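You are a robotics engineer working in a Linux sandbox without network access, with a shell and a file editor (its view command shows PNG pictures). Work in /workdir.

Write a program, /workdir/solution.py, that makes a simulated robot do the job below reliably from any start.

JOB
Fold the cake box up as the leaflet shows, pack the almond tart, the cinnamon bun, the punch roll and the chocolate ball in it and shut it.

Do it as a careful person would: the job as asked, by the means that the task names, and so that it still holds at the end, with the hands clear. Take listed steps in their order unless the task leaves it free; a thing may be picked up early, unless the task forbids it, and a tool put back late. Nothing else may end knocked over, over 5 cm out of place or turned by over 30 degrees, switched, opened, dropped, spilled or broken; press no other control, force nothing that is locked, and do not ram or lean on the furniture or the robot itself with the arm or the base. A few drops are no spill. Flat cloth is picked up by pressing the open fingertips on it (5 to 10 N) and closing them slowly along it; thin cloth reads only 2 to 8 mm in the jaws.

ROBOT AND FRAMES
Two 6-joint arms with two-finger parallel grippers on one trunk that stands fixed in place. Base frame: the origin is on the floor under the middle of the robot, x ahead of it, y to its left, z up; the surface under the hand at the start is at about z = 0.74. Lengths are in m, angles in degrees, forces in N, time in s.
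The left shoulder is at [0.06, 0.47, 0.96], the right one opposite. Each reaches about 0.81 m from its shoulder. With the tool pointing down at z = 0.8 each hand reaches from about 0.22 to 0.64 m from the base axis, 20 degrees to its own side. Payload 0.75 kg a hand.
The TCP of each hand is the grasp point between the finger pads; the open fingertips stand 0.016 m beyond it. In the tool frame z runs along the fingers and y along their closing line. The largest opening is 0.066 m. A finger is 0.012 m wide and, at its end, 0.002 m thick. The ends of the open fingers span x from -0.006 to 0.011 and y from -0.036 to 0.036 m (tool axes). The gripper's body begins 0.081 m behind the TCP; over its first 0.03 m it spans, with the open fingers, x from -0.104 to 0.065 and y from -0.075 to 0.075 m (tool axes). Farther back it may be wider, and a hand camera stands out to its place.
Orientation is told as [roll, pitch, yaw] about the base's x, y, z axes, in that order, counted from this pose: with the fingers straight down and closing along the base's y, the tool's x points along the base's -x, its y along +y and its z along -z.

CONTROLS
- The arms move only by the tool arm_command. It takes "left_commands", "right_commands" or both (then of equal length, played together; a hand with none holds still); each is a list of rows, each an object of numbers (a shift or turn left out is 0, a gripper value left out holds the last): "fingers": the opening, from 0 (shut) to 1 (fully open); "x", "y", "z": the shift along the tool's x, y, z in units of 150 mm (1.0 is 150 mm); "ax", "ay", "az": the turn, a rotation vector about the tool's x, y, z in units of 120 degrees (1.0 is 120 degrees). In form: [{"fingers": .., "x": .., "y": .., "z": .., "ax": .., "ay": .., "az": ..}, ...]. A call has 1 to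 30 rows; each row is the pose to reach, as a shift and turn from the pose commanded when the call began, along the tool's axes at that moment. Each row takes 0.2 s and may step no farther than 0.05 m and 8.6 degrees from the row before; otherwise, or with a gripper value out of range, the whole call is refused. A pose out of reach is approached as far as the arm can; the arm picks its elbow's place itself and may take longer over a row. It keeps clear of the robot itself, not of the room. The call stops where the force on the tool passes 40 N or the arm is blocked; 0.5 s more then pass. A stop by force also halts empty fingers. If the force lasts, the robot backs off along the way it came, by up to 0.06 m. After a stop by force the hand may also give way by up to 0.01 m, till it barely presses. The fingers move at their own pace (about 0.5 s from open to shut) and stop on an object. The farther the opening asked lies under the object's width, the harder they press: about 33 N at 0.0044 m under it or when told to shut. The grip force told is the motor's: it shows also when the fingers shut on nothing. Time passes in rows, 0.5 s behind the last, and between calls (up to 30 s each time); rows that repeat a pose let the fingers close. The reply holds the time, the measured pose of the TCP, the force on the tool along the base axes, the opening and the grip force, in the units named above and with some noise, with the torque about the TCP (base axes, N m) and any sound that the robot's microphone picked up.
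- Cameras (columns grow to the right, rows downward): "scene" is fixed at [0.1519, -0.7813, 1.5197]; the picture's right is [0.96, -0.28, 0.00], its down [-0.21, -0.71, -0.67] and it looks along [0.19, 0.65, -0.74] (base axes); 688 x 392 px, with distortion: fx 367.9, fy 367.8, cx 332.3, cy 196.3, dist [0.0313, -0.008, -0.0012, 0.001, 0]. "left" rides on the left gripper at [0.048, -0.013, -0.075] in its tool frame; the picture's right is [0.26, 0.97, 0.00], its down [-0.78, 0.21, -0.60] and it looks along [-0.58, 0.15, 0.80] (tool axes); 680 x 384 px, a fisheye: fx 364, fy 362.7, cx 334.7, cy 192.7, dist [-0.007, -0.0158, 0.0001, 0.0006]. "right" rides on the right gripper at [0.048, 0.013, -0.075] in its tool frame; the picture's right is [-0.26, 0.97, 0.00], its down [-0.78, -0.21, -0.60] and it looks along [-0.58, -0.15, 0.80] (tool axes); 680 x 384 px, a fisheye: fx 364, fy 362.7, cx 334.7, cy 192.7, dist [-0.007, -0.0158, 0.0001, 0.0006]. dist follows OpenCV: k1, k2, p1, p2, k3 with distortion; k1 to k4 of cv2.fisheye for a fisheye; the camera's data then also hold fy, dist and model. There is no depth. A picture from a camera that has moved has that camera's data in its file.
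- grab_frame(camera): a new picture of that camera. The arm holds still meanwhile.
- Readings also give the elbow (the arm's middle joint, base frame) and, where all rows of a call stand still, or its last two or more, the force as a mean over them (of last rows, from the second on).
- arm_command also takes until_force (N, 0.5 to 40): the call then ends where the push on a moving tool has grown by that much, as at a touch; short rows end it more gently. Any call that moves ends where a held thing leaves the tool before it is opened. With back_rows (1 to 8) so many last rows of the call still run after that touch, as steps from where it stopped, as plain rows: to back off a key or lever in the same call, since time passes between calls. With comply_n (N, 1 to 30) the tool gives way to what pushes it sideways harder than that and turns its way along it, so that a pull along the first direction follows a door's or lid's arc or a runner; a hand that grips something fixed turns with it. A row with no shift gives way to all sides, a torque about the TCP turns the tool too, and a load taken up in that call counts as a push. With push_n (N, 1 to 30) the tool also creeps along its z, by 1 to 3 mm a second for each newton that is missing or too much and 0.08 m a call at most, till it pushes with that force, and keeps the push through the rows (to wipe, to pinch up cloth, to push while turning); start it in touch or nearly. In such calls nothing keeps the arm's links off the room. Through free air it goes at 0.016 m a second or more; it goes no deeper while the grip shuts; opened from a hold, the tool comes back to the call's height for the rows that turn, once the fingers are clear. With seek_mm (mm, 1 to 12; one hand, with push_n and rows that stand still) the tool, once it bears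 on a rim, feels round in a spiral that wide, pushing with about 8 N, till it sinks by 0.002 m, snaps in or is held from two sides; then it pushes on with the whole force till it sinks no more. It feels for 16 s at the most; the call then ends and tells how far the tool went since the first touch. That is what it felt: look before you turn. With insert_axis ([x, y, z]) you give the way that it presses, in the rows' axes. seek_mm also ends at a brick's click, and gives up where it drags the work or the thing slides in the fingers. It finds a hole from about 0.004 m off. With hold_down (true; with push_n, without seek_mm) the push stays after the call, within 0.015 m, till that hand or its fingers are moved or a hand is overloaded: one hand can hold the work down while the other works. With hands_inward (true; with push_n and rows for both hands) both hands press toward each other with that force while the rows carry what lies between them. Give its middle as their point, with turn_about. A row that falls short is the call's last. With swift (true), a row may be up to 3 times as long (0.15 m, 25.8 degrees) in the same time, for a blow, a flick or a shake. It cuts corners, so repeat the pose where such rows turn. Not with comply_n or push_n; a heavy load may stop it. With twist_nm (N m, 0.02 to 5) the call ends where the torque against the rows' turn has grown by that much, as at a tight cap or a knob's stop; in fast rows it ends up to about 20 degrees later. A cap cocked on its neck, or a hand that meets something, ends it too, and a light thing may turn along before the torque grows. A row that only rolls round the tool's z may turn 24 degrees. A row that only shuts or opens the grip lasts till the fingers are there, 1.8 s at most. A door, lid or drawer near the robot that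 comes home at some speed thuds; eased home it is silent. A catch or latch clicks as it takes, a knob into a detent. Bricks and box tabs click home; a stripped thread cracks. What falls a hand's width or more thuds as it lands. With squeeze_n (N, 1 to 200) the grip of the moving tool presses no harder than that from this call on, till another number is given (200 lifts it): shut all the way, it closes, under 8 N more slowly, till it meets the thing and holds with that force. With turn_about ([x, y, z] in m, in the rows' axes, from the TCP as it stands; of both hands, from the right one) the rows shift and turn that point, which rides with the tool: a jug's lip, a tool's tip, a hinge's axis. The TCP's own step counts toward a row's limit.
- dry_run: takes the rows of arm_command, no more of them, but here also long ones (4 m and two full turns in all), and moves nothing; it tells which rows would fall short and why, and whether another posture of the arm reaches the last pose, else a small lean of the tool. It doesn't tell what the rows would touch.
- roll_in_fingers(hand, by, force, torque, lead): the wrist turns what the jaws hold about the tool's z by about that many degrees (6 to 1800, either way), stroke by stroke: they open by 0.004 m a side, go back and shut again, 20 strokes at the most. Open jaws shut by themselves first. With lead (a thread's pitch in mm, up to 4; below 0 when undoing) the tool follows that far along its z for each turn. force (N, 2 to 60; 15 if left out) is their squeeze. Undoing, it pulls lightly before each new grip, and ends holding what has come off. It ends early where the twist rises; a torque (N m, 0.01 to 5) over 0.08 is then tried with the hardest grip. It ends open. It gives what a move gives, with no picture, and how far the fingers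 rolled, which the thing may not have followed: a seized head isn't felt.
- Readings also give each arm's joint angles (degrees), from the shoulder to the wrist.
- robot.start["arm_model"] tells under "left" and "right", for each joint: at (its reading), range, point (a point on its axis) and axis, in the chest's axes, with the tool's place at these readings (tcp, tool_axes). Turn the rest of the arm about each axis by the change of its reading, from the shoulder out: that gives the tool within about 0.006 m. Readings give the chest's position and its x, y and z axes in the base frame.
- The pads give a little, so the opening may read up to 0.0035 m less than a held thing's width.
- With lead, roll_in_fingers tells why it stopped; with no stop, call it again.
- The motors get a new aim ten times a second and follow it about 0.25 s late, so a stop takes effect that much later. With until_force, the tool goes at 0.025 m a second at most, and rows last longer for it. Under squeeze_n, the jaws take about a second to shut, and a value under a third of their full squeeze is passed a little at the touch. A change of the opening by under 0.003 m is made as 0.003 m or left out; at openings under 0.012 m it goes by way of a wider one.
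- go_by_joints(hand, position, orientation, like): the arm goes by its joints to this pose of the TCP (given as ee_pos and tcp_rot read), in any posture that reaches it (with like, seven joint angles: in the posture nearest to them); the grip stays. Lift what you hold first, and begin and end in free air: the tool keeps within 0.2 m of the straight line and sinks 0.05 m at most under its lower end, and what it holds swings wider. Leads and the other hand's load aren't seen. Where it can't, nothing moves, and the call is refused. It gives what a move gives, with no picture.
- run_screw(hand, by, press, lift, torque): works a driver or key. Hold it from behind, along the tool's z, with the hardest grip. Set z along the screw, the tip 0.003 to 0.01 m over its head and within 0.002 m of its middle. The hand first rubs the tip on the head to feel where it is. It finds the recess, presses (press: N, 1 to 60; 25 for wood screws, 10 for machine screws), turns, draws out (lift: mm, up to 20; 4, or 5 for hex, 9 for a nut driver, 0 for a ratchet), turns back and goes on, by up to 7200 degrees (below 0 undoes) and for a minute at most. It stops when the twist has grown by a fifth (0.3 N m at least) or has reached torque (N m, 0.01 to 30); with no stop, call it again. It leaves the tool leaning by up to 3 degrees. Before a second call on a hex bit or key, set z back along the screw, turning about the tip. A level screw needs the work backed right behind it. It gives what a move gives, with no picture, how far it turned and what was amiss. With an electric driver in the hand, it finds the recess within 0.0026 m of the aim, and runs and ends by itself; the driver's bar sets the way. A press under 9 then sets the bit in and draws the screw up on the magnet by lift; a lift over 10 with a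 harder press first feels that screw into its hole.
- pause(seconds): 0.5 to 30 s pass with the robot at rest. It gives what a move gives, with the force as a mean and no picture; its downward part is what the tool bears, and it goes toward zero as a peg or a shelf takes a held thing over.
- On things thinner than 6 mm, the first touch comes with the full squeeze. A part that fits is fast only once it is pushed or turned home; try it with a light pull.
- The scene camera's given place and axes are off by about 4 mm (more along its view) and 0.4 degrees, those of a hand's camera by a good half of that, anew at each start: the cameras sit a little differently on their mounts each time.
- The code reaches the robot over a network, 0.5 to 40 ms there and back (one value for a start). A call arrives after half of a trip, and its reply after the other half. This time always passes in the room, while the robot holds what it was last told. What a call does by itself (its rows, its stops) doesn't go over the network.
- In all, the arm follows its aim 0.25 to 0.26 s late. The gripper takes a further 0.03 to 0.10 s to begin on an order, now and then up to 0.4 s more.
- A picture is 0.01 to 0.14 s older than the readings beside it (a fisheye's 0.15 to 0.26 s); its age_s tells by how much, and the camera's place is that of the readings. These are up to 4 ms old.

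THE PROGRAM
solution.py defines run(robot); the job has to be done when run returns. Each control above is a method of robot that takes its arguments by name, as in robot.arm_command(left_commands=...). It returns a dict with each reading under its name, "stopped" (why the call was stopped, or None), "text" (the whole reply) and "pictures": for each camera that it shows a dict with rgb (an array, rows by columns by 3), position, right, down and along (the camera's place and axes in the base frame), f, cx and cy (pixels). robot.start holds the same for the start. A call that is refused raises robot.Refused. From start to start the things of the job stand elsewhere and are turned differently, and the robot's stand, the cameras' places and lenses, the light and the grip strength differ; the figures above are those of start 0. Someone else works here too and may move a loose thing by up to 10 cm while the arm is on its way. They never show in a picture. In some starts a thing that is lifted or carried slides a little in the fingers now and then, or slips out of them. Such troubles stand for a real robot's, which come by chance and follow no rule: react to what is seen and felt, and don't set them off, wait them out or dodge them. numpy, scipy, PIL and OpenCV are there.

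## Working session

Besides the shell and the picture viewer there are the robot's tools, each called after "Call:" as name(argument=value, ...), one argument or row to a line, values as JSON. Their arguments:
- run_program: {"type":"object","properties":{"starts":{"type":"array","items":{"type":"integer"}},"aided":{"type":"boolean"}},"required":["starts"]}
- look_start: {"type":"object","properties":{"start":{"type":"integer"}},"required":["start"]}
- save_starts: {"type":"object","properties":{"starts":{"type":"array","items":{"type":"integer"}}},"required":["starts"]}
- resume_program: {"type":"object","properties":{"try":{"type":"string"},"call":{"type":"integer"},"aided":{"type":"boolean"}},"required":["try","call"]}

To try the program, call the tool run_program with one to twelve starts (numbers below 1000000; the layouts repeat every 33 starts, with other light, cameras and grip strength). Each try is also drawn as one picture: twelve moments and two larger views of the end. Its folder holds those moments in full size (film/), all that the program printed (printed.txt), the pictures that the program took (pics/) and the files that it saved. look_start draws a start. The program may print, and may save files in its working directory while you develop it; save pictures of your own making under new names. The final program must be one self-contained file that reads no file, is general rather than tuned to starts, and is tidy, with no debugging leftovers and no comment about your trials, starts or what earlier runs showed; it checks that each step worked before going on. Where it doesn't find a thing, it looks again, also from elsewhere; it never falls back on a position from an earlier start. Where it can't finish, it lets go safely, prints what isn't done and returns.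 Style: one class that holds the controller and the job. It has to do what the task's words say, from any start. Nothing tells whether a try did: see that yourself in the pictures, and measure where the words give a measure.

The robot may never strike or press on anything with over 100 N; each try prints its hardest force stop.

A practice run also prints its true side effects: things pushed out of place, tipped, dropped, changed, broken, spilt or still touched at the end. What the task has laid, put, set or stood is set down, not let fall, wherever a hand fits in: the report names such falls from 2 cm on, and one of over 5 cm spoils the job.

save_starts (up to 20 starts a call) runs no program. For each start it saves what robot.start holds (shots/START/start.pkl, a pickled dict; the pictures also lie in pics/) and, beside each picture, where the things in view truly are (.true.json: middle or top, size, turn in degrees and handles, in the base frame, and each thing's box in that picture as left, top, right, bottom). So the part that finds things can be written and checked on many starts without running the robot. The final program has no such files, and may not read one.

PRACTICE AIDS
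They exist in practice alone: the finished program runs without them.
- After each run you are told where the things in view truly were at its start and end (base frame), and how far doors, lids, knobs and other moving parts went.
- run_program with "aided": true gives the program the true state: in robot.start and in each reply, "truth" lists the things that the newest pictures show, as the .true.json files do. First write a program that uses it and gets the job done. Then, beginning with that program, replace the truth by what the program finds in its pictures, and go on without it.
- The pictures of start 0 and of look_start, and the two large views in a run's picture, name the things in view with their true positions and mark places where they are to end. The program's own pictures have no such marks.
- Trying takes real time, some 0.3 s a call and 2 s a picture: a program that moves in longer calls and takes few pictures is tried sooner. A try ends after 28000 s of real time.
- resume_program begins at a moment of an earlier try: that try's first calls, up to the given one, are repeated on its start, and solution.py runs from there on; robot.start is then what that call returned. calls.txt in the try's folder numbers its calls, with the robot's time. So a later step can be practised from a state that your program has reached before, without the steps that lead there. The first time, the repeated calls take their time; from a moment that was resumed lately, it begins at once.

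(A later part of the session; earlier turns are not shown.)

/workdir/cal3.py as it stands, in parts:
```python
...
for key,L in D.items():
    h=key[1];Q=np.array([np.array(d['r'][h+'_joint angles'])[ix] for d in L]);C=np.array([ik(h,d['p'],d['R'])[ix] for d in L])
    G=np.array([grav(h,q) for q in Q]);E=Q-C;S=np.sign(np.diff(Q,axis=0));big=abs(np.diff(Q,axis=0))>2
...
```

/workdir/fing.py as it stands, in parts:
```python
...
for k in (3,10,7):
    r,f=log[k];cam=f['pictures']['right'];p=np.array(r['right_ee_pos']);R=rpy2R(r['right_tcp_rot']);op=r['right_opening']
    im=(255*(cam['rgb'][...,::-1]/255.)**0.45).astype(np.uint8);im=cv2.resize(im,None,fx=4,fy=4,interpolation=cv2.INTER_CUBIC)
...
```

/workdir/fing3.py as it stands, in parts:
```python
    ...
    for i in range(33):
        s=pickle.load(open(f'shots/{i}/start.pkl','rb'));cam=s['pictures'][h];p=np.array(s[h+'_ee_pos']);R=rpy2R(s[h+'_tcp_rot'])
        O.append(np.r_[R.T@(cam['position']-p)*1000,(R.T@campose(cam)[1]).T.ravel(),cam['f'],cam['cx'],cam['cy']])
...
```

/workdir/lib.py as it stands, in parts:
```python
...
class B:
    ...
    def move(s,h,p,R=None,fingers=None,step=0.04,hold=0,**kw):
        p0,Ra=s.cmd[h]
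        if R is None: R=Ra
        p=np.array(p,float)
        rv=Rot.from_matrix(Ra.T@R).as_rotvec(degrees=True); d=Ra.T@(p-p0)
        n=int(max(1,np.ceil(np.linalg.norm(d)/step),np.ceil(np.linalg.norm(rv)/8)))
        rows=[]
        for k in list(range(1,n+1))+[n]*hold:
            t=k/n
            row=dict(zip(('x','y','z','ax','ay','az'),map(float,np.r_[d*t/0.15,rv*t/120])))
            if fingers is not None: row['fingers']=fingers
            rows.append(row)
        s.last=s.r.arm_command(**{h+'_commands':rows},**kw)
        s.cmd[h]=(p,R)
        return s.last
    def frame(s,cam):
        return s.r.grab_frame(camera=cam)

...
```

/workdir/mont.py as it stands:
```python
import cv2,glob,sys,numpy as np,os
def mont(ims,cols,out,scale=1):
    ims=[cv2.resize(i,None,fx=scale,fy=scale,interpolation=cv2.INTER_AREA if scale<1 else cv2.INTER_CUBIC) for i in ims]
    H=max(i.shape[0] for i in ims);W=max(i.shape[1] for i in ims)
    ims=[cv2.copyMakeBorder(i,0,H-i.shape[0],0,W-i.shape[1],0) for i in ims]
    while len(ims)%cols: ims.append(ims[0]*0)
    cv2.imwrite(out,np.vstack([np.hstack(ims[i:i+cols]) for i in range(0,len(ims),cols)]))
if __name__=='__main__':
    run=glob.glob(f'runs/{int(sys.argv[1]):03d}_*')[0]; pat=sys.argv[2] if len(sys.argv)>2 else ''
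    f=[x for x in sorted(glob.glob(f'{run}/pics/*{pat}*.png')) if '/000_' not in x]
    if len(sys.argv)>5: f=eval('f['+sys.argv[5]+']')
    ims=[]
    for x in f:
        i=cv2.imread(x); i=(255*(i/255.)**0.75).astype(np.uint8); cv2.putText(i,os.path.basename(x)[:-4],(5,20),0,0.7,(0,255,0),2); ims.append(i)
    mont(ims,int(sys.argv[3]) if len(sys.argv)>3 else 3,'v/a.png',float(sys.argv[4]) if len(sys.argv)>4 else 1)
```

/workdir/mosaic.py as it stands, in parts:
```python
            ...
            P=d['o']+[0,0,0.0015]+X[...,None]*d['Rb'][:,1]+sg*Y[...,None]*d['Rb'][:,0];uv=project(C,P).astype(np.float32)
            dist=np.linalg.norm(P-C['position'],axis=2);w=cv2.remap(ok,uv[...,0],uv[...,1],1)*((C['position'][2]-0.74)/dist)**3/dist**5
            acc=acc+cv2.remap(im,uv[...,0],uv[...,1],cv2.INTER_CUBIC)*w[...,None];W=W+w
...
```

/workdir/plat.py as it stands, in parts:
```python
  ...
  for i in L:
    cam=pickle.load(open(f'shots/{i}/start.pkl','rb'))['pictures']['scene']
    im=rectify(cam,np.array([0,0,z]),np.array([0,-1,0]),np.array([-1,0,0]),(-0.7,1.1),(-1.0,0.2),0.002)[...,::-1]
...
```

View /workdir/v/a.png

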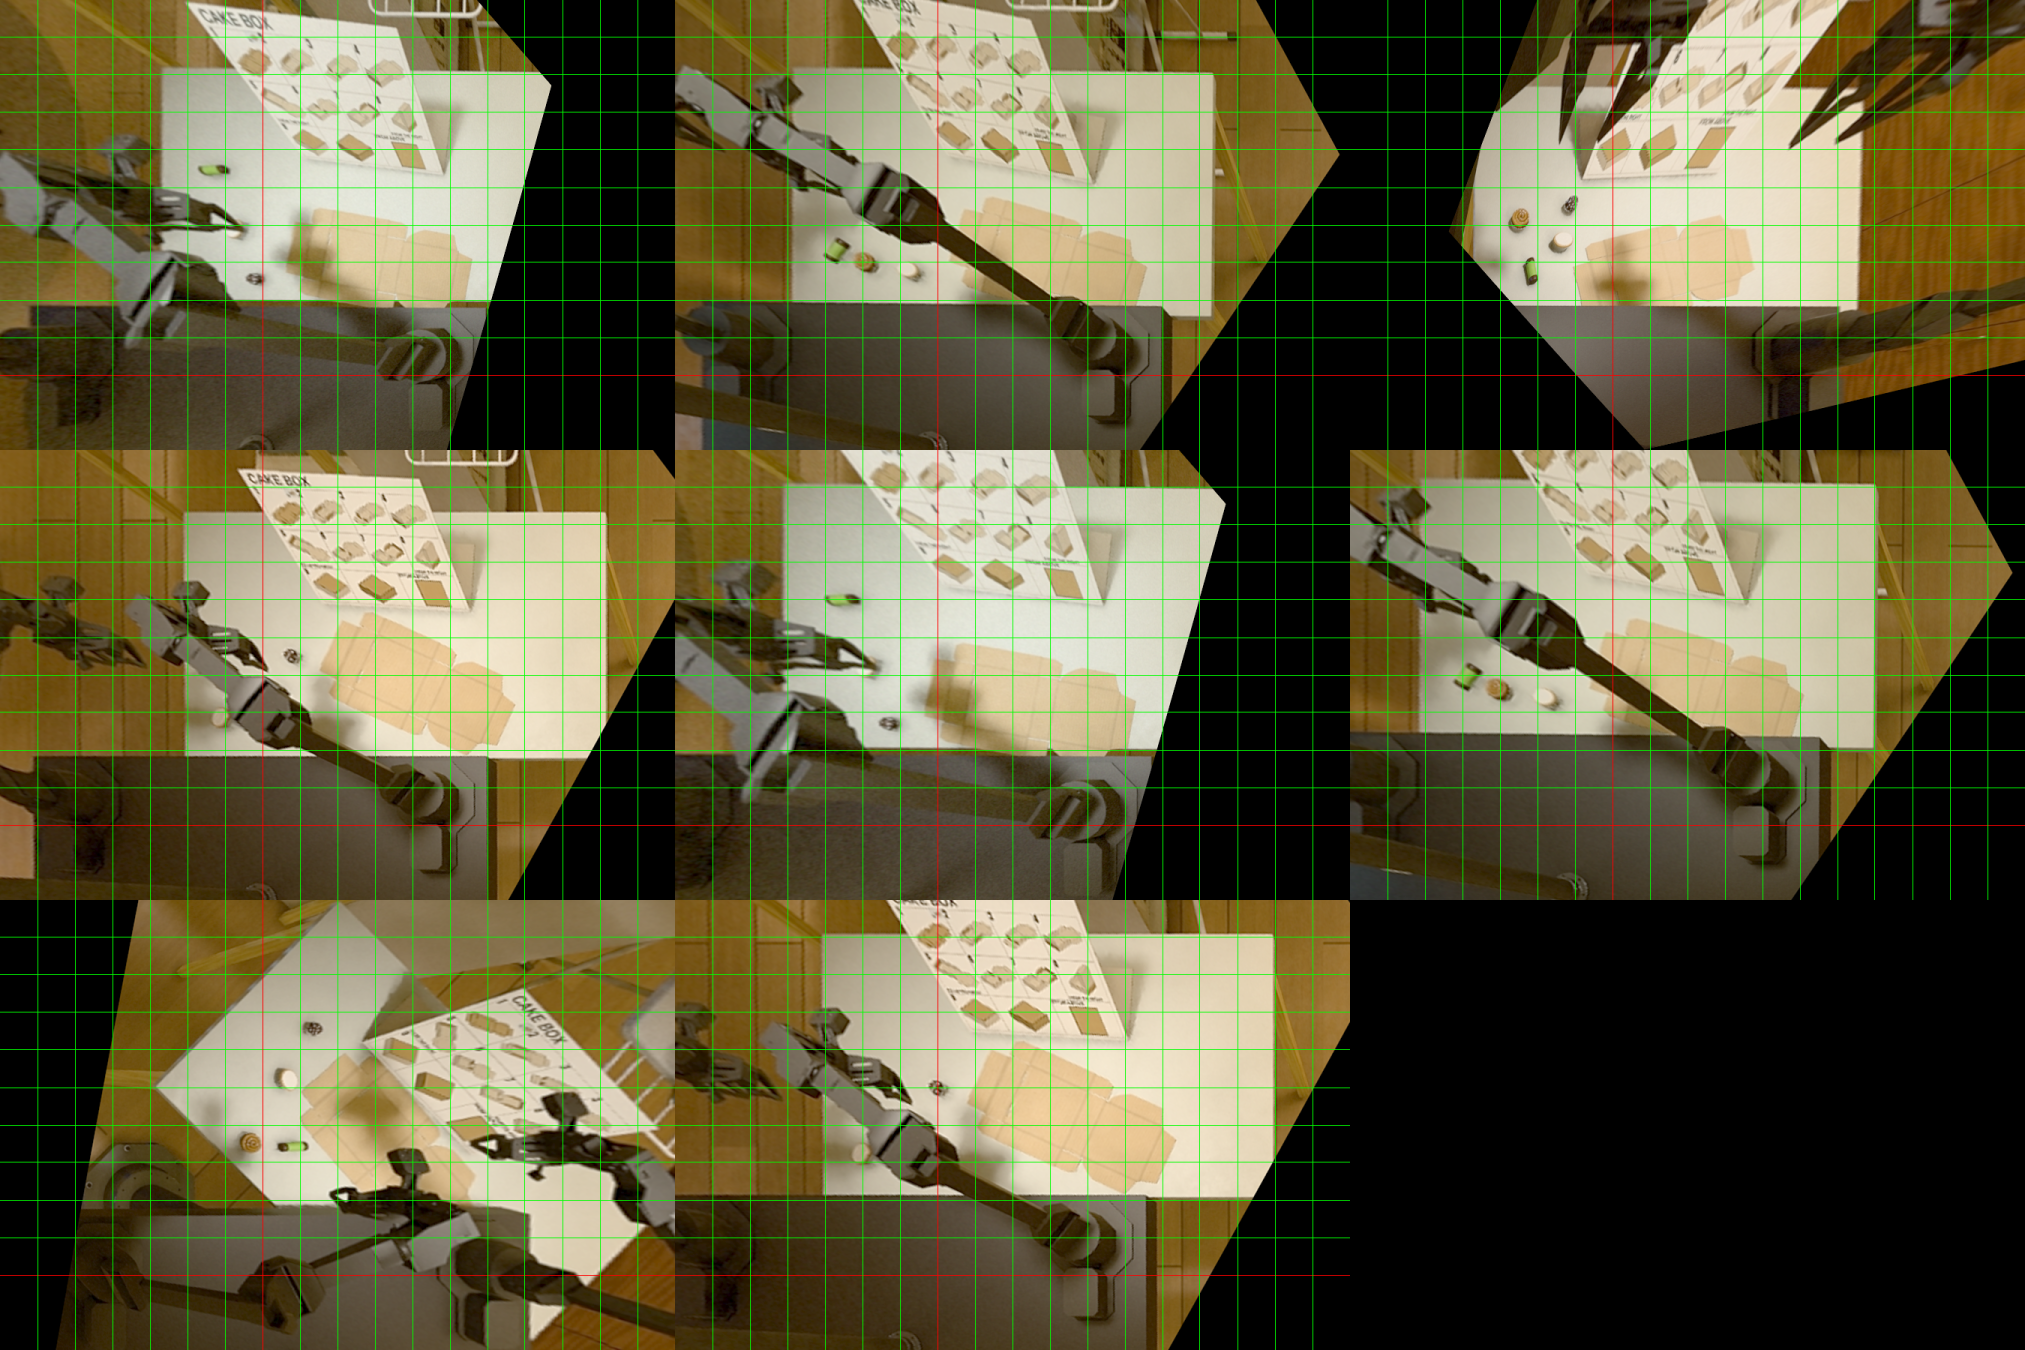

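```bash
cd /workdir; cat > core.py <<'E'
import cv2
import numpy as np
from scipy.ndimage import map_coordinates
from scipy.spatial.transform import Rotation

# Lengths are in millimetres and angles in degrees, except in calls to the robot.
TABLE = 740.0
HANDS = ('left', 'right')
SIDE = {'right': 1, 'left': -1}
DOWN = np.diag([-1.0, 1.0, -1.0])
EX, EY, EZ = np.eye(3)

# The arm: upper arm (forward, up), forearm, wrist to TCP.
UPPER, FORE, HAND = np.array([59.6, 0.0, 300.0]), 300.0, 199.7
TIP = np.array([3.7, 0.0, 16.0])
# Silhouette lines of the finger nearer to the hand camera and of the farther one.
FINGER_LINES = np.array([
    [[[9, 4.4, 14], [14, 18.1, -14]], [[7, -0.2, 16], [1.5, -0.25, 16]], [[-1.45, 0, 14], [-3.95, 0, -14]]],
    [[[9, 5.6, 14], [14, 20.5, -14]], [[7, -0.25, 16], [1.5, -0.25, 16]], [[-1.15, 0, 14], [-7.0, 0, -14]]]])


def mirrored(half):
    return half + [(-x, y) for x, y in half[::-1]]


def blank():
    """The panels of the box: name -> (parent, point on the crease, crease axis, outline), lying flat.

    The origin is the middle of the floor; y runs towards the lid and x towards the right side.
    """
    panels = {
        'floor': (None, (0, 0), (1, 0), mirrored([(83.5, -87.1), (83.5, 87.1)])),
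        'front': ('floor', (0, -87.1), (-1, 0), mirrored([(84.3, -139.2), (84.3, -87.1)])),
        'top': ('front', (0, -139.2), (-1, 0), mirrored([(81.3, -143.9), (82.5, -139.2)])),
        'inner': ('top', (0, -143.9), (-1, 0), mirrored(
            [(29.5, -194.5), (30.5, -196.2), (62, -196.2), (63, -194.5), (78.5, -194.5), (81.3, -143.9)])),
        'back': ('floor', (0, 87.1), (1, 0), mirrored([(83, 87.1), (83, 139.3)])),
        'lid': ('back', (0, 139.3), (1, 0), mirrored([(80.3, 139.3), (80.3, 307)])),
        'flap': ('lid', (0, 307), (1, 0), mirrored([(75, 307), (64, 352.4)])),
    }
    for s, tag in ((1, '+'), (-1, '-')):
        for name, parent, point, axis, outline in (
                ('side', 'floor', (83.5, 0), (0, -s), [(83.5, -84.7), (135.6, -84.7), (135.6, 84.7), (83.5, 84.7)]),
                ('ear', 'side' + tag, (110, -84.7), (-1, 0),
                 [(86, -144.4), (124.5, -144.4), (134.5, -126), (134.5, -84.7), (86, -84.7)]),
                ('heel', 'side' + tag, (110, 84.7), (1, 0),
                 [(86.3, 84.7), (134.5, 84.7), (134.5, 122.5), (124.3, 142), (86.3, 142)]),
                ('wing', 'lid', (80.3, 222), (0, -s),
                 [(80.3, 143.8), (88, 146.5), (96, 152), (110.3, 168), (124.3, 192), (124.3, 284.6), (80.3, 302)])):
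            panels[name + tag] = (parent, (s * point[0], point[1]), axis, [(s * x, y) for x, y in outline][::s])
    return panels


PANELS = blank()
NAMES = list(PANELS)
SLOTS = [[(s * 28, -84), (s * 28, -80.3), (s * 64.5, -80.3), (s * 64.5, -84)][::s] for s in (1, -1)]

# Layout of the estimated state: for each arm its joint offsets, base shift and camera mount;
# the scene camera's mount; the box's place (x, y, yaw) and its creases; the error of one picture.
ARM = {'left': 0, 'right': 15}
SCENE, BOX, SHOT, SIZE = 30, 36, 52, 58
CREASE = {name: BOX + 2 + i for i, name in enumerate(NAMES) if i}


def turn(axis, angle=None):
    """Rotation matrix about a unit axis, or of a rotation vector."""
    axis = np.asarray(axis, float)
    return cv2.Rodrigues(np.radians(axis if angle is None else axis * angle))[0]


def turn_vector(R):
    return Rotation.from_matrix(R).as_rotvec(degrees=True)


def unit(v):
    v = np.asarray(v, float)
    return v / (np.linalg.norm(v, axis=-1, keepdims=True) + 1e-12)


def wrap(angle):
    return (angle + 180) % 360 - 180


def chain(hand, q):
    """TCP, tool axes and the (point, axis) of each joint at joint angles q."""
    s = SIDE[hand]
    shoulder = np.array([60.0, -470.0 * s, 960.0])
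    A = turn(EZ, s * q[0])
    elbow = shoulder + A @ turn(EY, q[1]) @ UPPER
    F = A @ turn(EY, q[1] + q[2])
    wrist = elbow + FORE * F[:, 2]
    G = F @ turn(EZ, s * q[3])
    R = G @ turn(EY, q[4]) @ turn(EZ, s * q[5])
    joints = [(shoulder, s * EZ), (shoulder, A[:, 1]), (elbow, A[:, 1]),
              (wrist, s * F[:, 2]), (wrist, G[:, 1]), (wrist, s * R[:, 2])]
    return wrist + HAND * R[:, 2], R, joints


def solve(hand, p, R, like=None):
    """Joint angles of a tool pose, in the wrist posture nearest to `like`; None out of reach."""
    s = SIDE[hand]
    w = p - HAND * R[:, 2] - [60.0, -470.0 * s, 960.0]
    d, upper = np.linalg.norm(w), np.linalg.norm(UPPER)
    if not 60 < d < upper + FORE:
        return None
    heading, slope = np.degrees([np.arctan2(w[1], w[0]), np.arctan2(np.hypot(w[0], w[1]), w[2])])
    lift = slope - np.degrees(np.arccos((upper ** 2 + d * d - FORE ** 2) / (2 * upper * d))
                              + np.arctan2(UPPER[0], UPPER[2]))
    fore = slope + np.degrees(np.arccos((FORE ** 2 + d * d - upper ** 2) / (2 * FORE * d)))
    M = (turn(EZ, heading) @ turn(EY, fore)).T @ R
    bend, roll = np.degrees([np.arccos(np.clip(M[2, 2], -1, 1)), np.arctan2(M[1, 2], M[0, 2])])
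    if like is not None and abs(wrap(s * roll - like[3])) > 90:
        bend, roll = -bend, wrap(roll + 180)
    N = (turn(EZ, roll) @ turn(EY, bend)).T @ M
    return np.array([s * heading, lift, fore - lift, s * roll, bend, s * np.degrees(np.arctan2(N[1, 0], N[0, 0]))])


def servo_error(hand, q):
    """How far each joint sags past its command, and how far it trails it through friction."""
    _, R, joints = chain(hand, q)
    shoulder, elbow, wrist = joints[0][0], joints[2][0], joints[3][0]
    masses = [(shoulder + 0.65 * (elbow - shoulder), 0.9, 1), (elbow + 0.6 * (wrist - elbow), 0.85, 2),
              (wrist + R @ [-8, 0, 90], 0.75, 5)]
    load = np.array([sum(0.00981 * m * (a[1] * (c[0] - o[0]) - a[0] * (c[1] - o[1])) for c, m, k in masses if k >= j)
                     for j, (o, a) in enumerate(joints)])
    return load * [0, 0.152, 0.145, 0.85, 0.8, 0], np.array([0.24, 0.3 + 0.055 * abs(load[1]), 0.46, 0.15, 0.1, 0.38])


def project(lens, position, axes, points):
    """Pixels of points for a camera at `position` whose `axes` are its right, down and along."""
    x, y, z = np.moveaxis((points - position) @ axes, -1, 0)
    k = lens['dist']
    if lens['model'] == 'fisheye':
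        r = np.hypot(x, y) + 1e-9
        t = np.arctan2(r, z)
        scale = t * np.polyval([k[3], k[2], k[1], k[0], 1], t * t) / r
        u, v, unseen = x * scale, y * scale, t > 1.35
    else:
        x, y = x / np.maximum(z, 1), y / np.maximum(z, 1)
        r = x * x + y * y
        scale = np.polyval([k[4], k[1], k[0], 1], r)
        u = x * scale + 2 * k[2] * x * y + k[3] * (r + 2 * x * x)
        v = y * scale + 2 * k[3] * x * y + k[2] * (r + 2 * y * y)
        unseen = r > 2.5
    pixels = np.stack([u * lens['f'] + lens['cx'], v * lens['fy'] + lens['cy']], -1)
    pixels[unseen] = -1000
    return pixels


def panel_frames(x):
    """For each panel the rotation and shift that take its flat coordinates to the base frame."""
    frames = {'floor': (turn(EZ, x[BOX + 2]), np.array([x[BOX], x[BOX + 1], TABLE + 1]))}
    for name in NAMES[1:]:
        parent, point, axis, _ = PANELS[name]
        R, t = frames[parent]
        folded = R @ turn([*axis, 0], x[CREASE[name]])
        frames[name] = folded, t + (R - folded) @ [*point, 0]
    return frames


def inside(outline, points):
    a = np.asarray(outline, float)
    b = np.roll(a, -1, 0)
    x, y = points[:, :1], points[:, 1:2]
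    spans = (a[:, 1] > y) != (b[:, 1] > y)
    return (spans & (x < a[:, 0] + (y - a[:, 1]) * (b[:, 0] - a[:, 0]) / (b[:, 1] - a[:, 1] + 1e-9))).sum(1) % 2 == 1


def first_hit(frames, origin, points):
    """Distance along the rays from origin through the points to the nearest card, and that panel's index."""
    rays = unit(points - origin)
    depth, which = np.full(len(rays), np.inf), np.full(len(rays), -1)
    for i, name in enumerate(NAMES):
        R, t = frames[name]
        o, d = (origin - t) @ R, rays @ R
        s = -o[2] / np.where(abs(d[:, 2]) < 1e-9, 1e-9, d[:, 2])
        at = o[:2] + s[:, None] * d[:, :2]
        hit = (s > 0) & (s < depth) & inside(PANELS[name][3], at)
        if not i:
            hit &= ~inside(SLOTS[0], at) & ~inside(SLOTS[1], at)
        depth[hit], which[hit] = s[hit], i
    return depth, which


def edge_samples(step=5.0):
    """Points along all panel edges: panel index, flat place, direction and inward normal."""
    index, place, along = [], [], []
    for i, outline in list(enumerate(p[3] for p in PANELS.values())) + [(0, s) for s in SLOTS]:
        corners = np.array(outline, float)
        for a, b in zip(corners, np.roll(corners, -1, 0)):
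            length = np.linalg.norm(b - a)
            count = int((length - 3) / step)
            for k in range(count):
                index.append(i)
                place.append([*(a + unit(b - a) * (1.5 + (length - 3) * (k + 0.5) / count)), 0])
                along.append([*unit(b - a), 0])
    return np.array(index), np.array(place), np.array(along), np.cross(EZ, along)


EDGE_PANEL, EDGE_PLACE, EDGE_ALONG, EDGE_INWARD = edge_samples()


class Core:
    def __init__(self, robot):
        self.robot = robot
        self.reading = robot.start
        self.x = np.zeros(SIZE)
        arm = [1, 0.7, 0.7, 3, 3, 4, 6, 6, 4, 0.9, 0.9, 3.4, 0.25, 0.25, 0.25]
        self.P = np.diag(np.square(arm * 2 + [4, 4, 10, 0.5, 0.5, 0.5] + [15, 15, 3] + [0.01] * 13 + [1] * 6))
        self.aim = {}
        self.way = {hand: np.zeros(6) for hand in HANDS}
        self.goal = {}
        self.calls = 0

    # ---- where the hands and cameras truly are

    def joints(self, hand):
        r = self.reading
        R = Rotation.from_euler('xyz', r[hand + '_tcp_rot'], degrees=True).as_matrix() @ DOWN
        told = np.delete(r[hand + '_joint angles'], 2)
        q = solve(hand, 1000 * np.array(r[hand + '_ee_pos']), R, told)
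        return told if q is None or abs(q - told).max() > 0.5 else q

    def tool(self, hand, q=None, x=None):
        x = (self.x if x is None else x)[ARM[hand]:]
        p, R, _ = chain(hand, (self.joints(hand) if q is None else q) + x[:6])
        return p + x[6:9], R

    def joints_for(self, hand, p, R, like=None):
        x = self.x[ARM[hand]:]
        q = solve(hand, p - x[6:9], R, like)
        return None if q is None else q - x[:6]

    def opening(self, hand):
        return 1000 * self.reading[hand + '_opening']

    @staticmethod
    def mount(hand, x):
        """Place and axes of a hand's camera in its tool frame."""
        s, x = SIDE[hand], x[ARM[hand]:]
        axes = np.array([[-0.2560 * s, -0.7757, -0.5768], [0.9667, -0.2054 * s, -0.1527 * s], [0, -0.5967, 0.8025]])
        return np.array([48, 12.45 * s, -74.6]) + axes @ x[9:12], axes @ turn(x[12:15])

    def camera(self, shot, x=None):
        x = self.x if x is None else x
        if shot['name'] == 'scene':
            axes = np.c_[shot['right'], shot['down'], shot['along']]
            return 1000 * np.array(shot['position']) + axes @ x[SCENE:SCENE + 3], axes @ turn(x[SCENE + 3:SCENE + 6])
        p, R = self.tool(shot['name'], shot['joints'], x)
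        place, axes = self.mount(shot['name'], x)
        return p + R @ place + x[SHOT:SHOT + 3], turn(x[SHOT + 3:SHOT + 6]) @ R @ axes

    def call(self, control, **arguments):
        self.calls += 1
        reply = getattr(self.robot, control)(**arguments)
        if 'time' in reply:
            self.reading = reply
        self.reply = reply
        return reply

    def photo(self, name):
        if name != 'scene':
            self.call('pause', seconds=0.5)
        shot = dict(self.call('grab_frame', camera=name)['pictures'][name], name=name)
        if name != 'scene':
            shot['joints'], shot['opening'] = self.joints(name), self.opening(name)
        self.x[SHOT:] = 0
        self.P[SHOT:], self.P[:, SHOT:] = 0, 0
        self.P[SHOT:, SHOT:] = np.diag(np.square([0.5] * 3 + [0.12] * 3))
        return shot

    # ---- fitting the model to pictures

    def fit(self, shot, find_edges, rounds=7):
        """Updates the state from the edges in one picture; returns the share of them that agree.

        find_edges(x, spread) gives a function from a state to pixels, and for each of those the pixel found in
        the picture, the edge's normal there and whether it was found.
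        """
        x, P = self.x.copy(), self.P.copy()
        information = np.linalg.inv(self.P)
        for k in range(rounds):
            spread = P + self.P * 0.3 ** k
            pixels, normal, search = find_edges(x)
            if len(normal) < 8:
                return 0.0
            here = pixels(x)
            J = np.zeros((len(here), SIZE))
            for i in self.free(shot):
                J[:, i] = ((pixels(x + 0.01 * np.eye(SIZE)[i]) - here) * normal).sum(1) / 0.01
            sigma = np.sqrt(np.einsum('ij,jk,ik->i', J, spread, J))
            offset, found = search(here, np.clip(2.5 * sigma + 2.5, 3, 45))
            step = np.zeros(SIZE)
            for scale in (1, 0.5, 0.25, 0.25):
                noise = np.hypot(0.7, scale * sigma)
                weight = found / (1 + ((offset - J @ step) / noise) ** 2) / (4 * noise ** 2)
                P = np.linalg.inv(information + J.T @ (J * weight[:, None]))
                step = P @ (J.T @ (weight * offset) - information @ (x - self.x))
            x = x + step
        self.x, self.P = x, (P + P.T) / 2
        self.debug = here, normal, offset, found
        return float(np.mean(abs(offset - J @ step)[found] < 1.5)) if found.any() else 0.0

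    @staticmethod
    def free(shot):
        own = range(SCENE, BOX) if shot['name'] == 'scene' else \
            [*range(ARM[shot['name']], ARM[shot['name']] + 15), *range(SHOT, SIZE)]
        return [*own, *range(BOX, SHOT)]

    @staticmethod
    def profiles(image, pixels, normal, reach=48, outside=0.0):
        steps = np.arange(-reach, reach + 0.1, 0.5)
        at = pixels[:, None] + normal[:, None] * steps[:, None]
        return steps, map_coordinates(image, [at[..., 1], at[..., 0]], order=1, cval=outside)

    @staticmethod
    def best_step(steps, score, width, least):
        """The strongest peak of each row of scores within the width, preferring near ones."""
        peak = (score[:, 1:-1] >= score[:, :-2]) & (score[:, 1:-1] > score[:, 2:]) & (score[:, :-2] > 0) & (score[:, 2:] > 0)
        near = np.clip(1 - 0.5 * (steps[1:-1] / width[:, None]) ** 2, 0, 1) * (abs(steps[1:-1]) <= width[:, None])
        rated = np.where(peak & (score[:, 1:-1] > least), np.minimum(score[:, 1:-1], 6 * least) * near + 0.01 * score[:, 1:-1] * (near > 0), 0)
        k, i = rated.argmax(1) + 1, np.arange(len(score))
        a, b, c = score[i, k - 1], score[i, k], score[i, k + 1]
        return steps[k] + np.clip(0.25 * (a - c) / np.minimum(a - 2 * b + c, -1e-9), -0.5, 0.5), rated.max(1) > 0

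    def fit_fingers(self, shot):
        hand = shot['name']
        points, along, core = [], [], []
        for s, lines in zip((SIDE[hand], -SIDE[hand]), FINGER_LINES):
            pad = np.array([0, s * shot['opening'] / 2, 0])
            for a, b in lines * [1, s, 1]:
                for t in np.linspace(0, 1, 10 if abs(a[2] - b[2]) else 5):
                    points.append(pad + a + t * (b - a))
                    along.append(unit(b - a))
                    core.append(pad + [4, 0.5 * s, 0])
        points, along, core = np.array(points), np.array(along), np.array(core)
        grey = cv2.GaussianBlur(shot['rgb'].astype(np.float32).mean(2), (0, 0), 0.7)

        def find_edges(x):
            def pixels(state, at=points):
                return project(shot, *self.mount(hand, state), at)
            normal = unit(pixels(x, points + 0.1 * along) - pixels(x)) @ [[0, -1], [1, 0]]
            normal *= -np.sign(((pixels(x, core) - pixels(x)) * normal).sum(1))[:, None]

            def search(here, width):
                steps, values = self.profiles(grey, here, normal)
                rise = (values[:, 4:] - values[:, :-4]) * (values[:, :-4] < 0.6 * values[:, 4:])
                return self.best_step(steps[2:-2], rise, width, 20)
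            return pixels, normal, search
        return self.fit(shot, find_edges)

    def fit_box(self, shot, inner_edges=True):
        rgb = cv2.GaussianBlur(shot['rgb'].astype(np.float32), (0, 0), 0.8)
        tint = np.log((rgb[..., 0] + 8) / (rgb[..., 2] + 8))
        blue, light = np.log(rgb[..., 2] + 8), np.log(rgb.mean(2) + 8)
        bright = rgb.max(2)
        dark = cv2.dilate((bright < 0.27 * np.percentile(bright, 90)).astype(np.float32), np.ones((5, 5)))
        height, width_ = bright.shape

        def find_edges(x):
            frames = panel_frames(x)
            eye, axes = self.camera(shot, x)
            R = np.array([frames[n][0] for n in NAMES])[EDGE_PANEL]
            shift = np.array([frames[n][1] for n in NAMES])[EDGE_PANEL]
            points = np.einsum('nij,nj->ni', R, EDGE_PLACE) + shift
            along, inward = np.einsum('nij,nj->ni', R, EDGE_ALONG), np.einsum('nij,nj->ni', R, EDGE_INWARD)
            ray, distance = unit(points - eye), np.linalg.norm(points - eye, axis=1)
            across = unit(np.cross(ray, along))
            facing = (across * inward).sum(1)
            across *= np.sign(facing)[:, None]
            # The silhouette is the edge of whichever face of the card lies farther out.
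            place = EDGE_PLACE - 0.8 * np.sign((across * R[:, :, 2]).sum(1))[:, None] * EZ
            gap = across * (distance * 1.6 / shot['f'])[:, None]
            depth_in, own = first_hit(frames, eye, points + gap)
            depth_out, behind = first_hit(frames, eye, points - gap)
            far_out = first_hit(frames, eye, points - 2.2 * gap)[1]
            uv = project(shot, eye, axes, points)
            seen = (own == EDGE_PANEL) & (abs(facing) > 0.1) & (uv > 3).all(1) & (uv < [width_ - 4, height - 4]).all(1)
            outline = (behind < 0) & (far_out < 0)
            normals = np.array([frames[n][0][:, 2] for n in NAMES])
            bent = abs((normals[behind] * R[:, :, 2]).sum(1)) < 0.85
            overlap = (behind >= 0) & (far_out == behind) & (depth_out > distance + 8) & bent
            use = seen & (outline | (overlap & inner_edges))
            panel, place, outline = EDGE_PANEL[use], place[use], outline[use]
            normal = unit(project(shot, eye, axes, points[use] + 0.1 * along[use]) - uv[use]) @ [[0, -1], [1, 0]]
            normal *= np.sign(((project(shot, eye, axes, (points + gap)[use]) - uv[use]) * normal).sum(1))[:, None]

            def pixels(state):
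                moved = panel_frames(state)
                turned = np.array([moved[n][0] for n in NAMES])[panel]
                at = np.einsum('nij,nj->ni', turned, place) + np.array([moved[n][1] for n in NAMES])[panel]
                return project(shot, *self.camera(shot, state), at)

            def search(here, width):
                def rise(image):
                    values = self.profiles(image, here, normal)[1]
                    return values[:, 6:] - values[:, :-6]
                steps, hidden = self.profiles(dark, here, normal, outside=1.0)
                score = np.where(outline[:, None], np.minimum(rise(tint), -2 * rise(blue)),
                                 abs(rise(light)) * (abs(rise(tint)) < 0.2))
                score[(hidden[:, 6:] > 0) | (hidden[:, :-6] > 0)] = 0
                self.debug_kind = outline
                return self.best_step(steps[3:-3], score, width, 0.08)
            return pixels, normal, search
        return self.fit(shot, find_edges)

    def loosen(self, shift=0.0, yaw=0.0, **creases):
        for i, sigma in [(BOX, shift), (BOX + 1, shift), (BOX + 2, yaw)]:
            self.P[i, i] += sigma ** 2

    def expect(self, name, angle, sigma):
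        i = CREASE[name]
        self.x[i] = angle
        self.P[i], self.P[:, i] = 0, 0
        self.P[i, i] = sigma ** 2

    # ---- moving

    def jump(self, hand, q):
        """Goes by the joints to these angles, which also fixes the pose commanded."""
        way = np.sign(q - self.joints(hand))
        sag, friction = servo_error(hand, q)
        aim = q - sag + friction * way
        p, R, _ = chain(hand, aim)
        position, orientation = np.round(p / 1000, 5), Rotation.from_matrix(R @ DOWN).as_euler('xyz', degrees=True)
        self.call('go_by_joints', hand=hand, position=position.tolist(), orientation=orientation.tolist(),
                  like=np.insert(q, 2, 0).tolist())
        self.aim[hand], self.way[hand], self.goal[hand] = aim, way, q

    def send(self, plans, **options):
        """Plays rows of (joint aims, opening in mm or None) for one or both hands."""
        count = max(map(len, plans.values()))
        for first in range(0, count, 30):
            commands = {}
            for hand, plan in plans.items():
                p0, R0, _ = chain(hand, self.aim[hand])
                rows = []
                for k in range(first, min(first + 30, count)):
                    aim, opening = plan[min(k, len(plan) - 1)]
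                    p, R, _ = chain(hand, aim)
                    row = dict(zip(('x', 'y', 'z', 'ax', 'ay', 'az'),
                                   [*((p - p0) @ R0 / 150).tolist(), *(turn_vector(R0.T @ R) / 120).tolist()]))
                    if opening is not None:
                        row['fingers'] = float(np.clip(opening / 66, 0, 1))
                    rows.append(row)
                commands[hand + '_commands'] = rows
                self.aim[hand] = aim
            if self.call('arm_command', **commands, **options)['stopped']:
                return False
        return True

    def plan(self, hand, poses, speed=25.0, spin=6.5):
        """Rows that take the tool through (TCP, axes, opening) poses, making up for sag and friction."""
        q, rows = self.goal[hand], []
        p0, R0 = self.tool(hand, q)
        way, before = self.way[hand], None
        for p, R, opening in poses:
            twist = turn_vector(R @ R0.T)
            count = int(max(1, np.ceil(np.linalg.norm(p - p0) / speed), np.ceil(np.linalg.norm(twist) / spin)))
            for t in np.arange(1, count + 1) / count:
                new = self.joints_for(hand, p0 + t * (p - p0), turn(twist * t) @ R0, q)
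                if new is None:
                    raise ValueError(f'out of reach {p}')
                way = np.where(abs(new - q) > 0.02, np.sign(new - q), way)
                q = new
                sag, friction = servo_error(hand, q)
                rows.append((q - sag + friction * way,
                             opening if before is None or opening is None else before + t * (opening - before)))
            p0, R0, before = p, R, opening
        self.goal[hand], self.way[hand] = q, way
        return rows

    def move(self, hand, poses, speed=25.0, spin=6.5, wait=0, **options):
        rows = self.plan(hand, poses, speed, spin)
        return self.send({hand: rows + rows[-1:] * wait}, **options)

    def trim(self, hand, tolerance=0.7, tries=4):
        """Nudges the joints until the tool has come to its goal."""
        goal = self.goal[hand]
        friction = servo_error(hand, goal)[1]
        for _ in range(tries):
            error = goal - self.joints(hand)
            off = abs(error) * [9, 9, 6, 3.5, 3.5, 1] > 0.6 * tolerance
            if not off.any():
                break
            way = np.where(off, np.sign(error), self.way[hand])
            aim = self.aim[hand] + off * error + 0.8 * friction * (way - self.way[hand])
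            self.way[hand] = way
            self.send({hand: [(aim, None)] * 2})
E
cat > dev.py <<'E'
from core import *
import pickle,os,glob
from mont import mont
np.set_printoptions(precision=1,suppress=True,linewidth=220)
TN={'front':'front wall','top':'wall top','inner':'inner wall','back':'back wall','lid':'lid','flap':'lid flap','side+':'right side','side-':'left side','ear+':'right front ear','ear-':'left front ear','heel+':'right back ear','heel-':'left back ear','wing+':'right lid wing','wing-':'left lid wing'}
class Dev(Core):
    def T(s): return {t['name']:t for t in s.reply.get('truth',[])} if hasattr(s,'reply') else {t['name']:t for t in s.reading.get('truth',[])}
    def true_state(s):
        T=s.T();ang={k:T['cake box '+v]['now'] for k,v in TN.items() if 'cake box '+v in T}
        b=T.get('cake box')
        return (None if b is None else (np.array(b['centre'])*1000,b['yaw'],b['tilt'])),ang
    def show(s,tag,hand='right'):
        b,a=s.true_state();p,R=s.tool(hand);F=panel_frames(s.x)['floor'];op=s.opening(hand)
        tips=[(p+R@(TIP+[0,k*op/2,0])-F[1])@F[0]+[0,0,1] for k in (1,-1)]
        r=s.reading
        print(f'[{s.calls}] {tag}: tips',*tips,'op',round(op,1),'F',r[hand+'_contact_force'],'g',r[hand+'_gripper_force'],'| box',*(b or ()),{k:v for k,v in a.items() if abs(v)>0.5},r['stopped'] or '',*[l for l in r['text'].split('\n') if 'sound' in l or 'hear' in l])
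    def sync(s,angles=True):
        b,a=s.true_state()
        for k,v in a.items(): s.expect(k,v,1)
    def draw(s,shot,tag):
        im=(255*(shot['rgb'][...,::-1]/255.)**0.8).astype(np.uint8);im=cv2.resize(im,None,fx=2,fy=2,interpolation=cv2.INTER_CUBIC)
        here,n,off,found=s.debug
        for u,v,o,f in zip(here,n,off,found):
            cv2.circle(im,tuple(np.int32(u*2+.5)),2,(0,200,0) if f and abs(o)<1.5 else (0,0,255) if f else (255,0,0),-1)
        cv2.imwrite(f'fit_{s.calls:04d}_{tag}.png',im)
    def B(s,p):
        R,t=panel_frames(s.x)['floor'];return t-EZ+R@np.array(p,float)
    def V(s,v): return panel_frames(s.x)['floor'][0]@np.array(v,float)
    def axes(s,z,y):
        z=unit(s.V(z));y=s.V(y);y=unit(y-z*(y@z));return np.c_[np.cross(y,z),y,z]
    def save(s,tag):
        d={k:v for k,v in s.__dict__.items() if k not in('robot',)};pickle.dump(d,open(f'state_{tag}.pkl','wb'));print('checkpoint',tag,s.calls)
    def load(s,run,tag):
        d=pickle.load(open(glob.glob(f'/workdir/runs/{run:03d}_*/state_{tag}.pkl')[0],'rb'));s.__dict__.update(d)
    def start(s,hands=('right',)):
        b,_=s.true_state();s.x[BOX:BOX+3]=[b[0][0],b[0][1],b[1]];s.P[BOX:BOX+3,BOX:BOX+3]=np.diag([.3,.3,.2])**2
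        for h in HANDS: s.jump(h,solve(h,np.array([300,-400*SIDE[h],1000.]),DOWN))
        sh=s.photo('scene');print('scene',s.fit_box(sh));s.draw(sh,'scene')
        for h in hands:
            for k,(Y,z,yaw,tilt) in enumerate([(40,200,0,(0,10)),(-30,130,-50,(15,0)),(-80,110,50,(-15,-10)),(60,150,100,(0,-20)),(-100,120,-95,(0,0)),(0,120,0,(10,25))] if h=='right' else [(-100,180,0,(-15,0)),(-120,130,50,(-25,0)),(-90,110,-50,(-30,-10)),(-130,150,-90,(-10,0))]):
                R=turn([tilt[0],tilt[1],0])@turn(EZ,yaw)@DOWN;q=s.joints_for(h,s.B([10,Y,z]),R)
                if q is None or q[1]>66 or abs(q[5])>170: print('skip',k);continue
                s.jump(h,q);sh=s.photo(h)
                if k<2: a=s.fit_fingers(sh)
                print(h,k,round(a,2),round(s.fit_box(sh),2),s.x[ARM[h]:ARM[h]+15]);s.draw(sh,h)
            if len(hands)>1: s.jump(h,solve(h,np.array([300,-400*SIDE[h],1000.]),DOWN))
E
cat > solution.py <<'E'
import sys;sys.path.insert(0,'/workdir')
from dev import *
def run(robot):
    s=Dev(robot);s.start();h='right'
    R=s.axes([0,0,-1],[1,0,0]); q=s.joints_for(h,s.B([106,0,80]),R)
    if abs(q[5])>130: R=s.axes([0,0,-1],[-1,0,0])
    def at(p,R=R): return s.B(p)-R@TIP
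    s.jump(h,s.joints_for(h,at([106,0,70]),R));s.show('above');print(s.joints(h))
    s.move(h,[(at([106,0,20]),R,66)]);s.show('low');s.trim(h);s.show('trim')
    sh=s.photo(h);print(s.fit_box(sh),s.x[15:30]);s.draw(sh,'low');s.photo('scene');s.save('low')
    for z in (8,5,3,2,1,0,-1,-2,-4,-6,-8):
        s.move(h,[(at([106,0,z]),R,66)],wait=1);s.show(f'z{z}')
    for z in (-4,0,4,10):
        s.move(h,[(at([106,0,z]),R,66)],wait=1);s.show(f'z{z}')
E
```

```text
(no output)
```

Call:
run_program(
  starts=[12],
  aided=true,
)

```text
start 12: the program ran to its end; ended at 45 s after 45 calls; force stops 0; side effects: none; picture: runs/008_start12/film.png
truly, at the start (base frame, m): cake box middle [0.43, -0.204, 0.741], turned 166.0 degrees; almond tart middle [0.461, 0.078, 0.752], turned -9.0 degrees; cake box inside top [0.43, -0.205, 0.742], turned 166.0 degrees; cinnamon bun middle [0.375, 0.073, 0.753], turned 63.0 degrees; punch roll middle [0.327, 0.167, 0.752], turned -82.0 degrees; chocolate ball middle [0.531, 0.148, 0.756], turned -118.0 degrees; cake box right side middle [0.324, -0.177, 0.741], turned to -0.0 degrees (shut 90.0, open 0.0); cake box front wall middle [0.457, -0.094, 0.741], turned to -0.0 degrees (shut 90.0, open 0.0); cake box right front ear middle [0.351, -0.067, 0.741], turned to -0.0 degrees (shut 90.0, open 0.0); cake box back wall middle [0.403, -0.314, 0.741], turned to -0.0 degrees (shut 90.0, open 0.0); cake box right back ear middle [0.297, -0.287, 0.741], turned to 0.0 degrees (shut 90.0, open 0.0); cake box wall top middle [0.464, -0.066, 0.741], turned to -0.0 degrees (shut 90.0, open 0.0); cake box left side middle [0.536, -0.23, 0.741], turned to -0.0 degrees (shut 90.0, open 0.0); cake box inner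 wall middle [0.471, -0.039, 0.741], turned to -0.0 degrees (shut 90.0, open 0.0); cake box left front ear middle [0.563, -0.119, 0.741], turned to -0.0 degrees (shut 90.0, open 0.0); cake box left back ear middle [0.509, -0.339, 0.741], turned to 0.0 degrees (shut 90.0, open 0.0)
truly, at the end (base frame, m): cake box middle [0.431, -0.203, 0.741], turned 166.0 degrees; almond tart middle [0.461, 0.078, 0.752], turned -9.0 degrees; cake box inside top [0.431, -0.204, 0.742], turned 166.0 degrees; cinnamon bun middle [0.375, 0.073, 0.753], turned 63.0 degrees; punch roll middle [0.327, 0.167, 0.752], turned -82.0 degrees; chocolate ball middle [0.531, 0.148, 0.756], turned -118.0 degrees; cake box right side middle [0.325, -0.177, 0.741], turned to 0.0 degrees (shut 90.0, open 0.0); cake box right front ear middle [0.353, -0.066, 0.741], turned to 0.0 degrees (shut 90.0, open 0.0); cake box right back ear middle [0.298, -0.286, 0.741], turned to 0.0 degrees (shut 90.0, open 0.0); cake box front wall middle [0.459, -0.093, 0.741], turned to 0.0 degrees (shut 90.0, open 0.0); cake box back wall middle [0.404, -0.313, 0.741], turned to -0.0 degrees (shut 90.0, open 0.0); cake box wall top middle [0.465, -0.066, 0.741], turned to -0.0 degrees (shut 90.0, open 0.0); cake box inner wall middle [0.472, -0.038, 0.741], turned to -0.0 degrees (shut 90.0, open 0.0); cake box left side middle [0.538, -0.229, 0.741], turned to -0.0 degrees (shut 90.0, open 0.0); cake box right lid wing middle [0.279, -0.399, 0.741], turned to 0.0 degrees (shut 90.0, open 0.0); cake box left front ear middle [0.565, -0.119, 0.741], turned to 0.0 degrees (shut 90.0, open 0.0)
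truly, parts that move: cake box right side turns from 90 (shut) to 0 (open) degrees: -0 at the start, -0 to -0 on the way, 0 at the end; cake box front wall turns from 90 (shut) to 0 (open) degrees: -0 at the start, -0 to -0 on the way, 0 at the end; cake box right front ear turns from 90 (shut) to 0 (open) degrees: -0 at the start, -0 to -0 on the way, 0 at the end; cake box back wall turns from 90 (shut) to 0 (open) degrees: -0 at the start, -0 to -0 on the way, -0 at the end; cake box right back ear turns from 90 (shut) to 0 (open) degrees: 0 at the start, 0 to 0 on the way, 0 at the end; cake box wall top turns from 90 (shut) to 0 (open) degrees: -0 at the start, -0 to -0 on the way, -0 at the end; cake box left side turns from 90 (shut) to 0 (open) degrees: -0 at the start, -0 to -0 on the way, -0 at the end; cake box inner wall turns from 90 (shut) to 0 (open) degrees: -0 at the start, -0 to -0 on the way, -0 at the end
 -0.  -1.2 -3.4 -0.3  0.   0.1]
right 5 1.0 0.99 [ 0.9  0.2  0.2 -3.5  1.4  2.9  5.7  2.7  3.   0.  -1.2 -3.4 -0.3 -0.   0.1]
[22] above: tips [139.5   0.   70.6] [73.5  0.3 70.5] op 66.0 F [5.5, 5.4, -3.2] g 0.2 | box [ 430. -204.  741.] 166.0 0 {} 
[ 47.2  21.  109.1   3.6  48.1 -30.6]
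[23] low: tips [139.8   1.7  21.1] [73.8  0.8 21.2] op 66.0 F [-0.4, 0.3, 2.3] g 0.0 | box [ 430. -204.  741.] 166.0 0 {} 
[27] trim: tips [138.5  -0.3  20.7] [72.5 -0.4 20.9] op 66.0 F [5.2, 4.3, -3.3] g 0.0 | box [ 430. -204.  741.] 166.0 0 {} 
0.9887640449438202 [ 0.9  0.3  0.1 -3.5  1.4  2.8  5.2  2.9  3.   0.  -1.2 -3.4 -0.3 -0.   0.1]
checkpoint low 30
[31] z8: tips [139.8   1.2   7.8] [73.9  0.9  7.7] op 66.0 F [-0.7, -0.9, 2.1] g 0.0 | box [ 430. -204.  741.] 166.0 0 {} 
[32] z5: tips [139.8   1.    5.4] [73.8  0.8  5.4] op 66.0 F [0.4, 0.4, 2.3] g 0.2 | box [ 430. -204.  741.] 166.0 0 {} 
[33] z3: tips [139.8   1.1   3.6] [73.8  0.8  3.5] op 66.0 F [-0.8, -0.7, 4.7] g 0.1 | box [ 430. -204.  741.] 166.0 0 {} 
[34] z2: tips [139.4   0.6   3.4] [73.6  0.4  3.4] op 65.8 F [-0.7, -0.4, 7.0] g 0.0 | box [ 430. -204.  741.] 166.0 0 {} 
[35] z1: tips [139.2   0.6   3.4] [73.4  0.5  3.4] op 65.8 F [0.0, -0.8, 9.3] g 0.0 | box [ 430. -204.  741.] 166.0 0 {} 
[36] z0: tips [139.1   0.5   3.4] [73.4  0.3  3.4] op 65.7 F [-1.5, -0.7, 11.5] g 0.1 | box [ 430. -203.  741.] 166.0 0 {} 
[37] z-1: tips [139.    0.3   3.3] [73.3  0.2  3.3] op 65.7 F [-2.3, -1.5, 13.4] g 0.0 | box [ 430. -203.  741.] 166.0 0 {} 
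[38] z-2: tips [138.9   0.3   3.3] [73.3  0.2  3.3] op 65.6 F [-2.9, -2.6, 15.0] g 0.0 | box [ 430. -203.  741.] 166.0 0 {} 
[39] z-4: tips [138.6  -0.    3.2] [73.1 -0.1  3.3] op 65.5 F [-3.0, -2.8, 19.8] g 0.1 | box [ 431. -203.  741.] 166.0 0 {} 
[40] z-6: tips [138.4  -0.2   3.1] [73.1 -0.2  3.2] op 65.3 F [-4.9, -4.5, 23.6] g 0.0 | box [ 431. -203.  741.] 166.0 0 {} 
[41] z-8: tips [138.   -0.7   2.9] [72.8 -0.6  3.2] op 65.2 F [-5.2, -5.8, 26.9] g 0.0 | box [ 431. -203.  741.] 166.0 0 {} 
[42] z-4: tips [138.2  -1.1   3.2] [72.5 -1.   3.4] op 65.7 F [0.1, 1.2, 5.3] g 0.1 | box [ 432. -203.  741.] 166.0 0 {} 
[43] z0: tips [138.6  -0.1   3.4] [72.6 -0.1  3.6] op 66.0 F [1.2, 2.9, -1.9] g 0.0 | box [ 432. -203.  741.] 166.0 0 {} 
[44] z4: tips [139.2   1.2   4.8] [73.2  1.2  4.9] op 66.0 F [3.6, 5.9, -4.7] g 0.1 | box [ 431. -203.  741.] 166.0 0 {} 
[45] z10: tips [139.1   1.4   8.7] [73.1  1.4  8.8] op 66.0 F [3.7, 3.6, -4.6] g 0.1 | box [ 431. -203.  741.] 166.0 0 {}
```

```bash
cd /workdir; cat > solution.py <<'E'
import sys;sys.path.insert(0,'/workdir')
from dev import *
def run(robot):
    s=Dev(robot);s.load(8,'low');h='right'
    R=s.tool(h,s.goal[h])[1];sg=np.sign(R[:,1]@s.V([1,0,0]))
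    def pose(X,z,roll,op):
        Rr=turn(s.V([0,-1,0]),roll)@R
        return s.B([X,0,z])-Rr@(TIP+[0,-sg*op/2,0]),Rr,op
    s.move(h,[pose(73,8,-2,66)]);s.show('near')
    s.move(h,[pose(73,0,-2,66)],wait=1);s.show('down')
    s.move(h,[pose(73,0,-2,61)],wait=3,squeeze_n=4);s.show('squeeze');s.photo(h)
    for a in (2,6,12,20,30,45):
        # edge of the flap seen from the inner tip
        d=10.5;al=np.radians(a);op=d*np.cos(al)+np.sqrt(52**2-(d*np.sin(al))**2)
        s.move(h,[pose(73,0,a,op-4)],spin=3,wait=1);s.show(f'roll {a}')
        if a in(6,20,45): s.photo(h)
    s.photo('scene')
    s.move(h,[pose(73,0,45,66)],wait=3);s.show('open');s.photo(h)
    s.call('pause',seconds=3);s.show('later')
    s.move(h,[pose(73,60,45,66)],wait=3);s.show('up');s.photo('scene')
E
```

```text
(no output)
```

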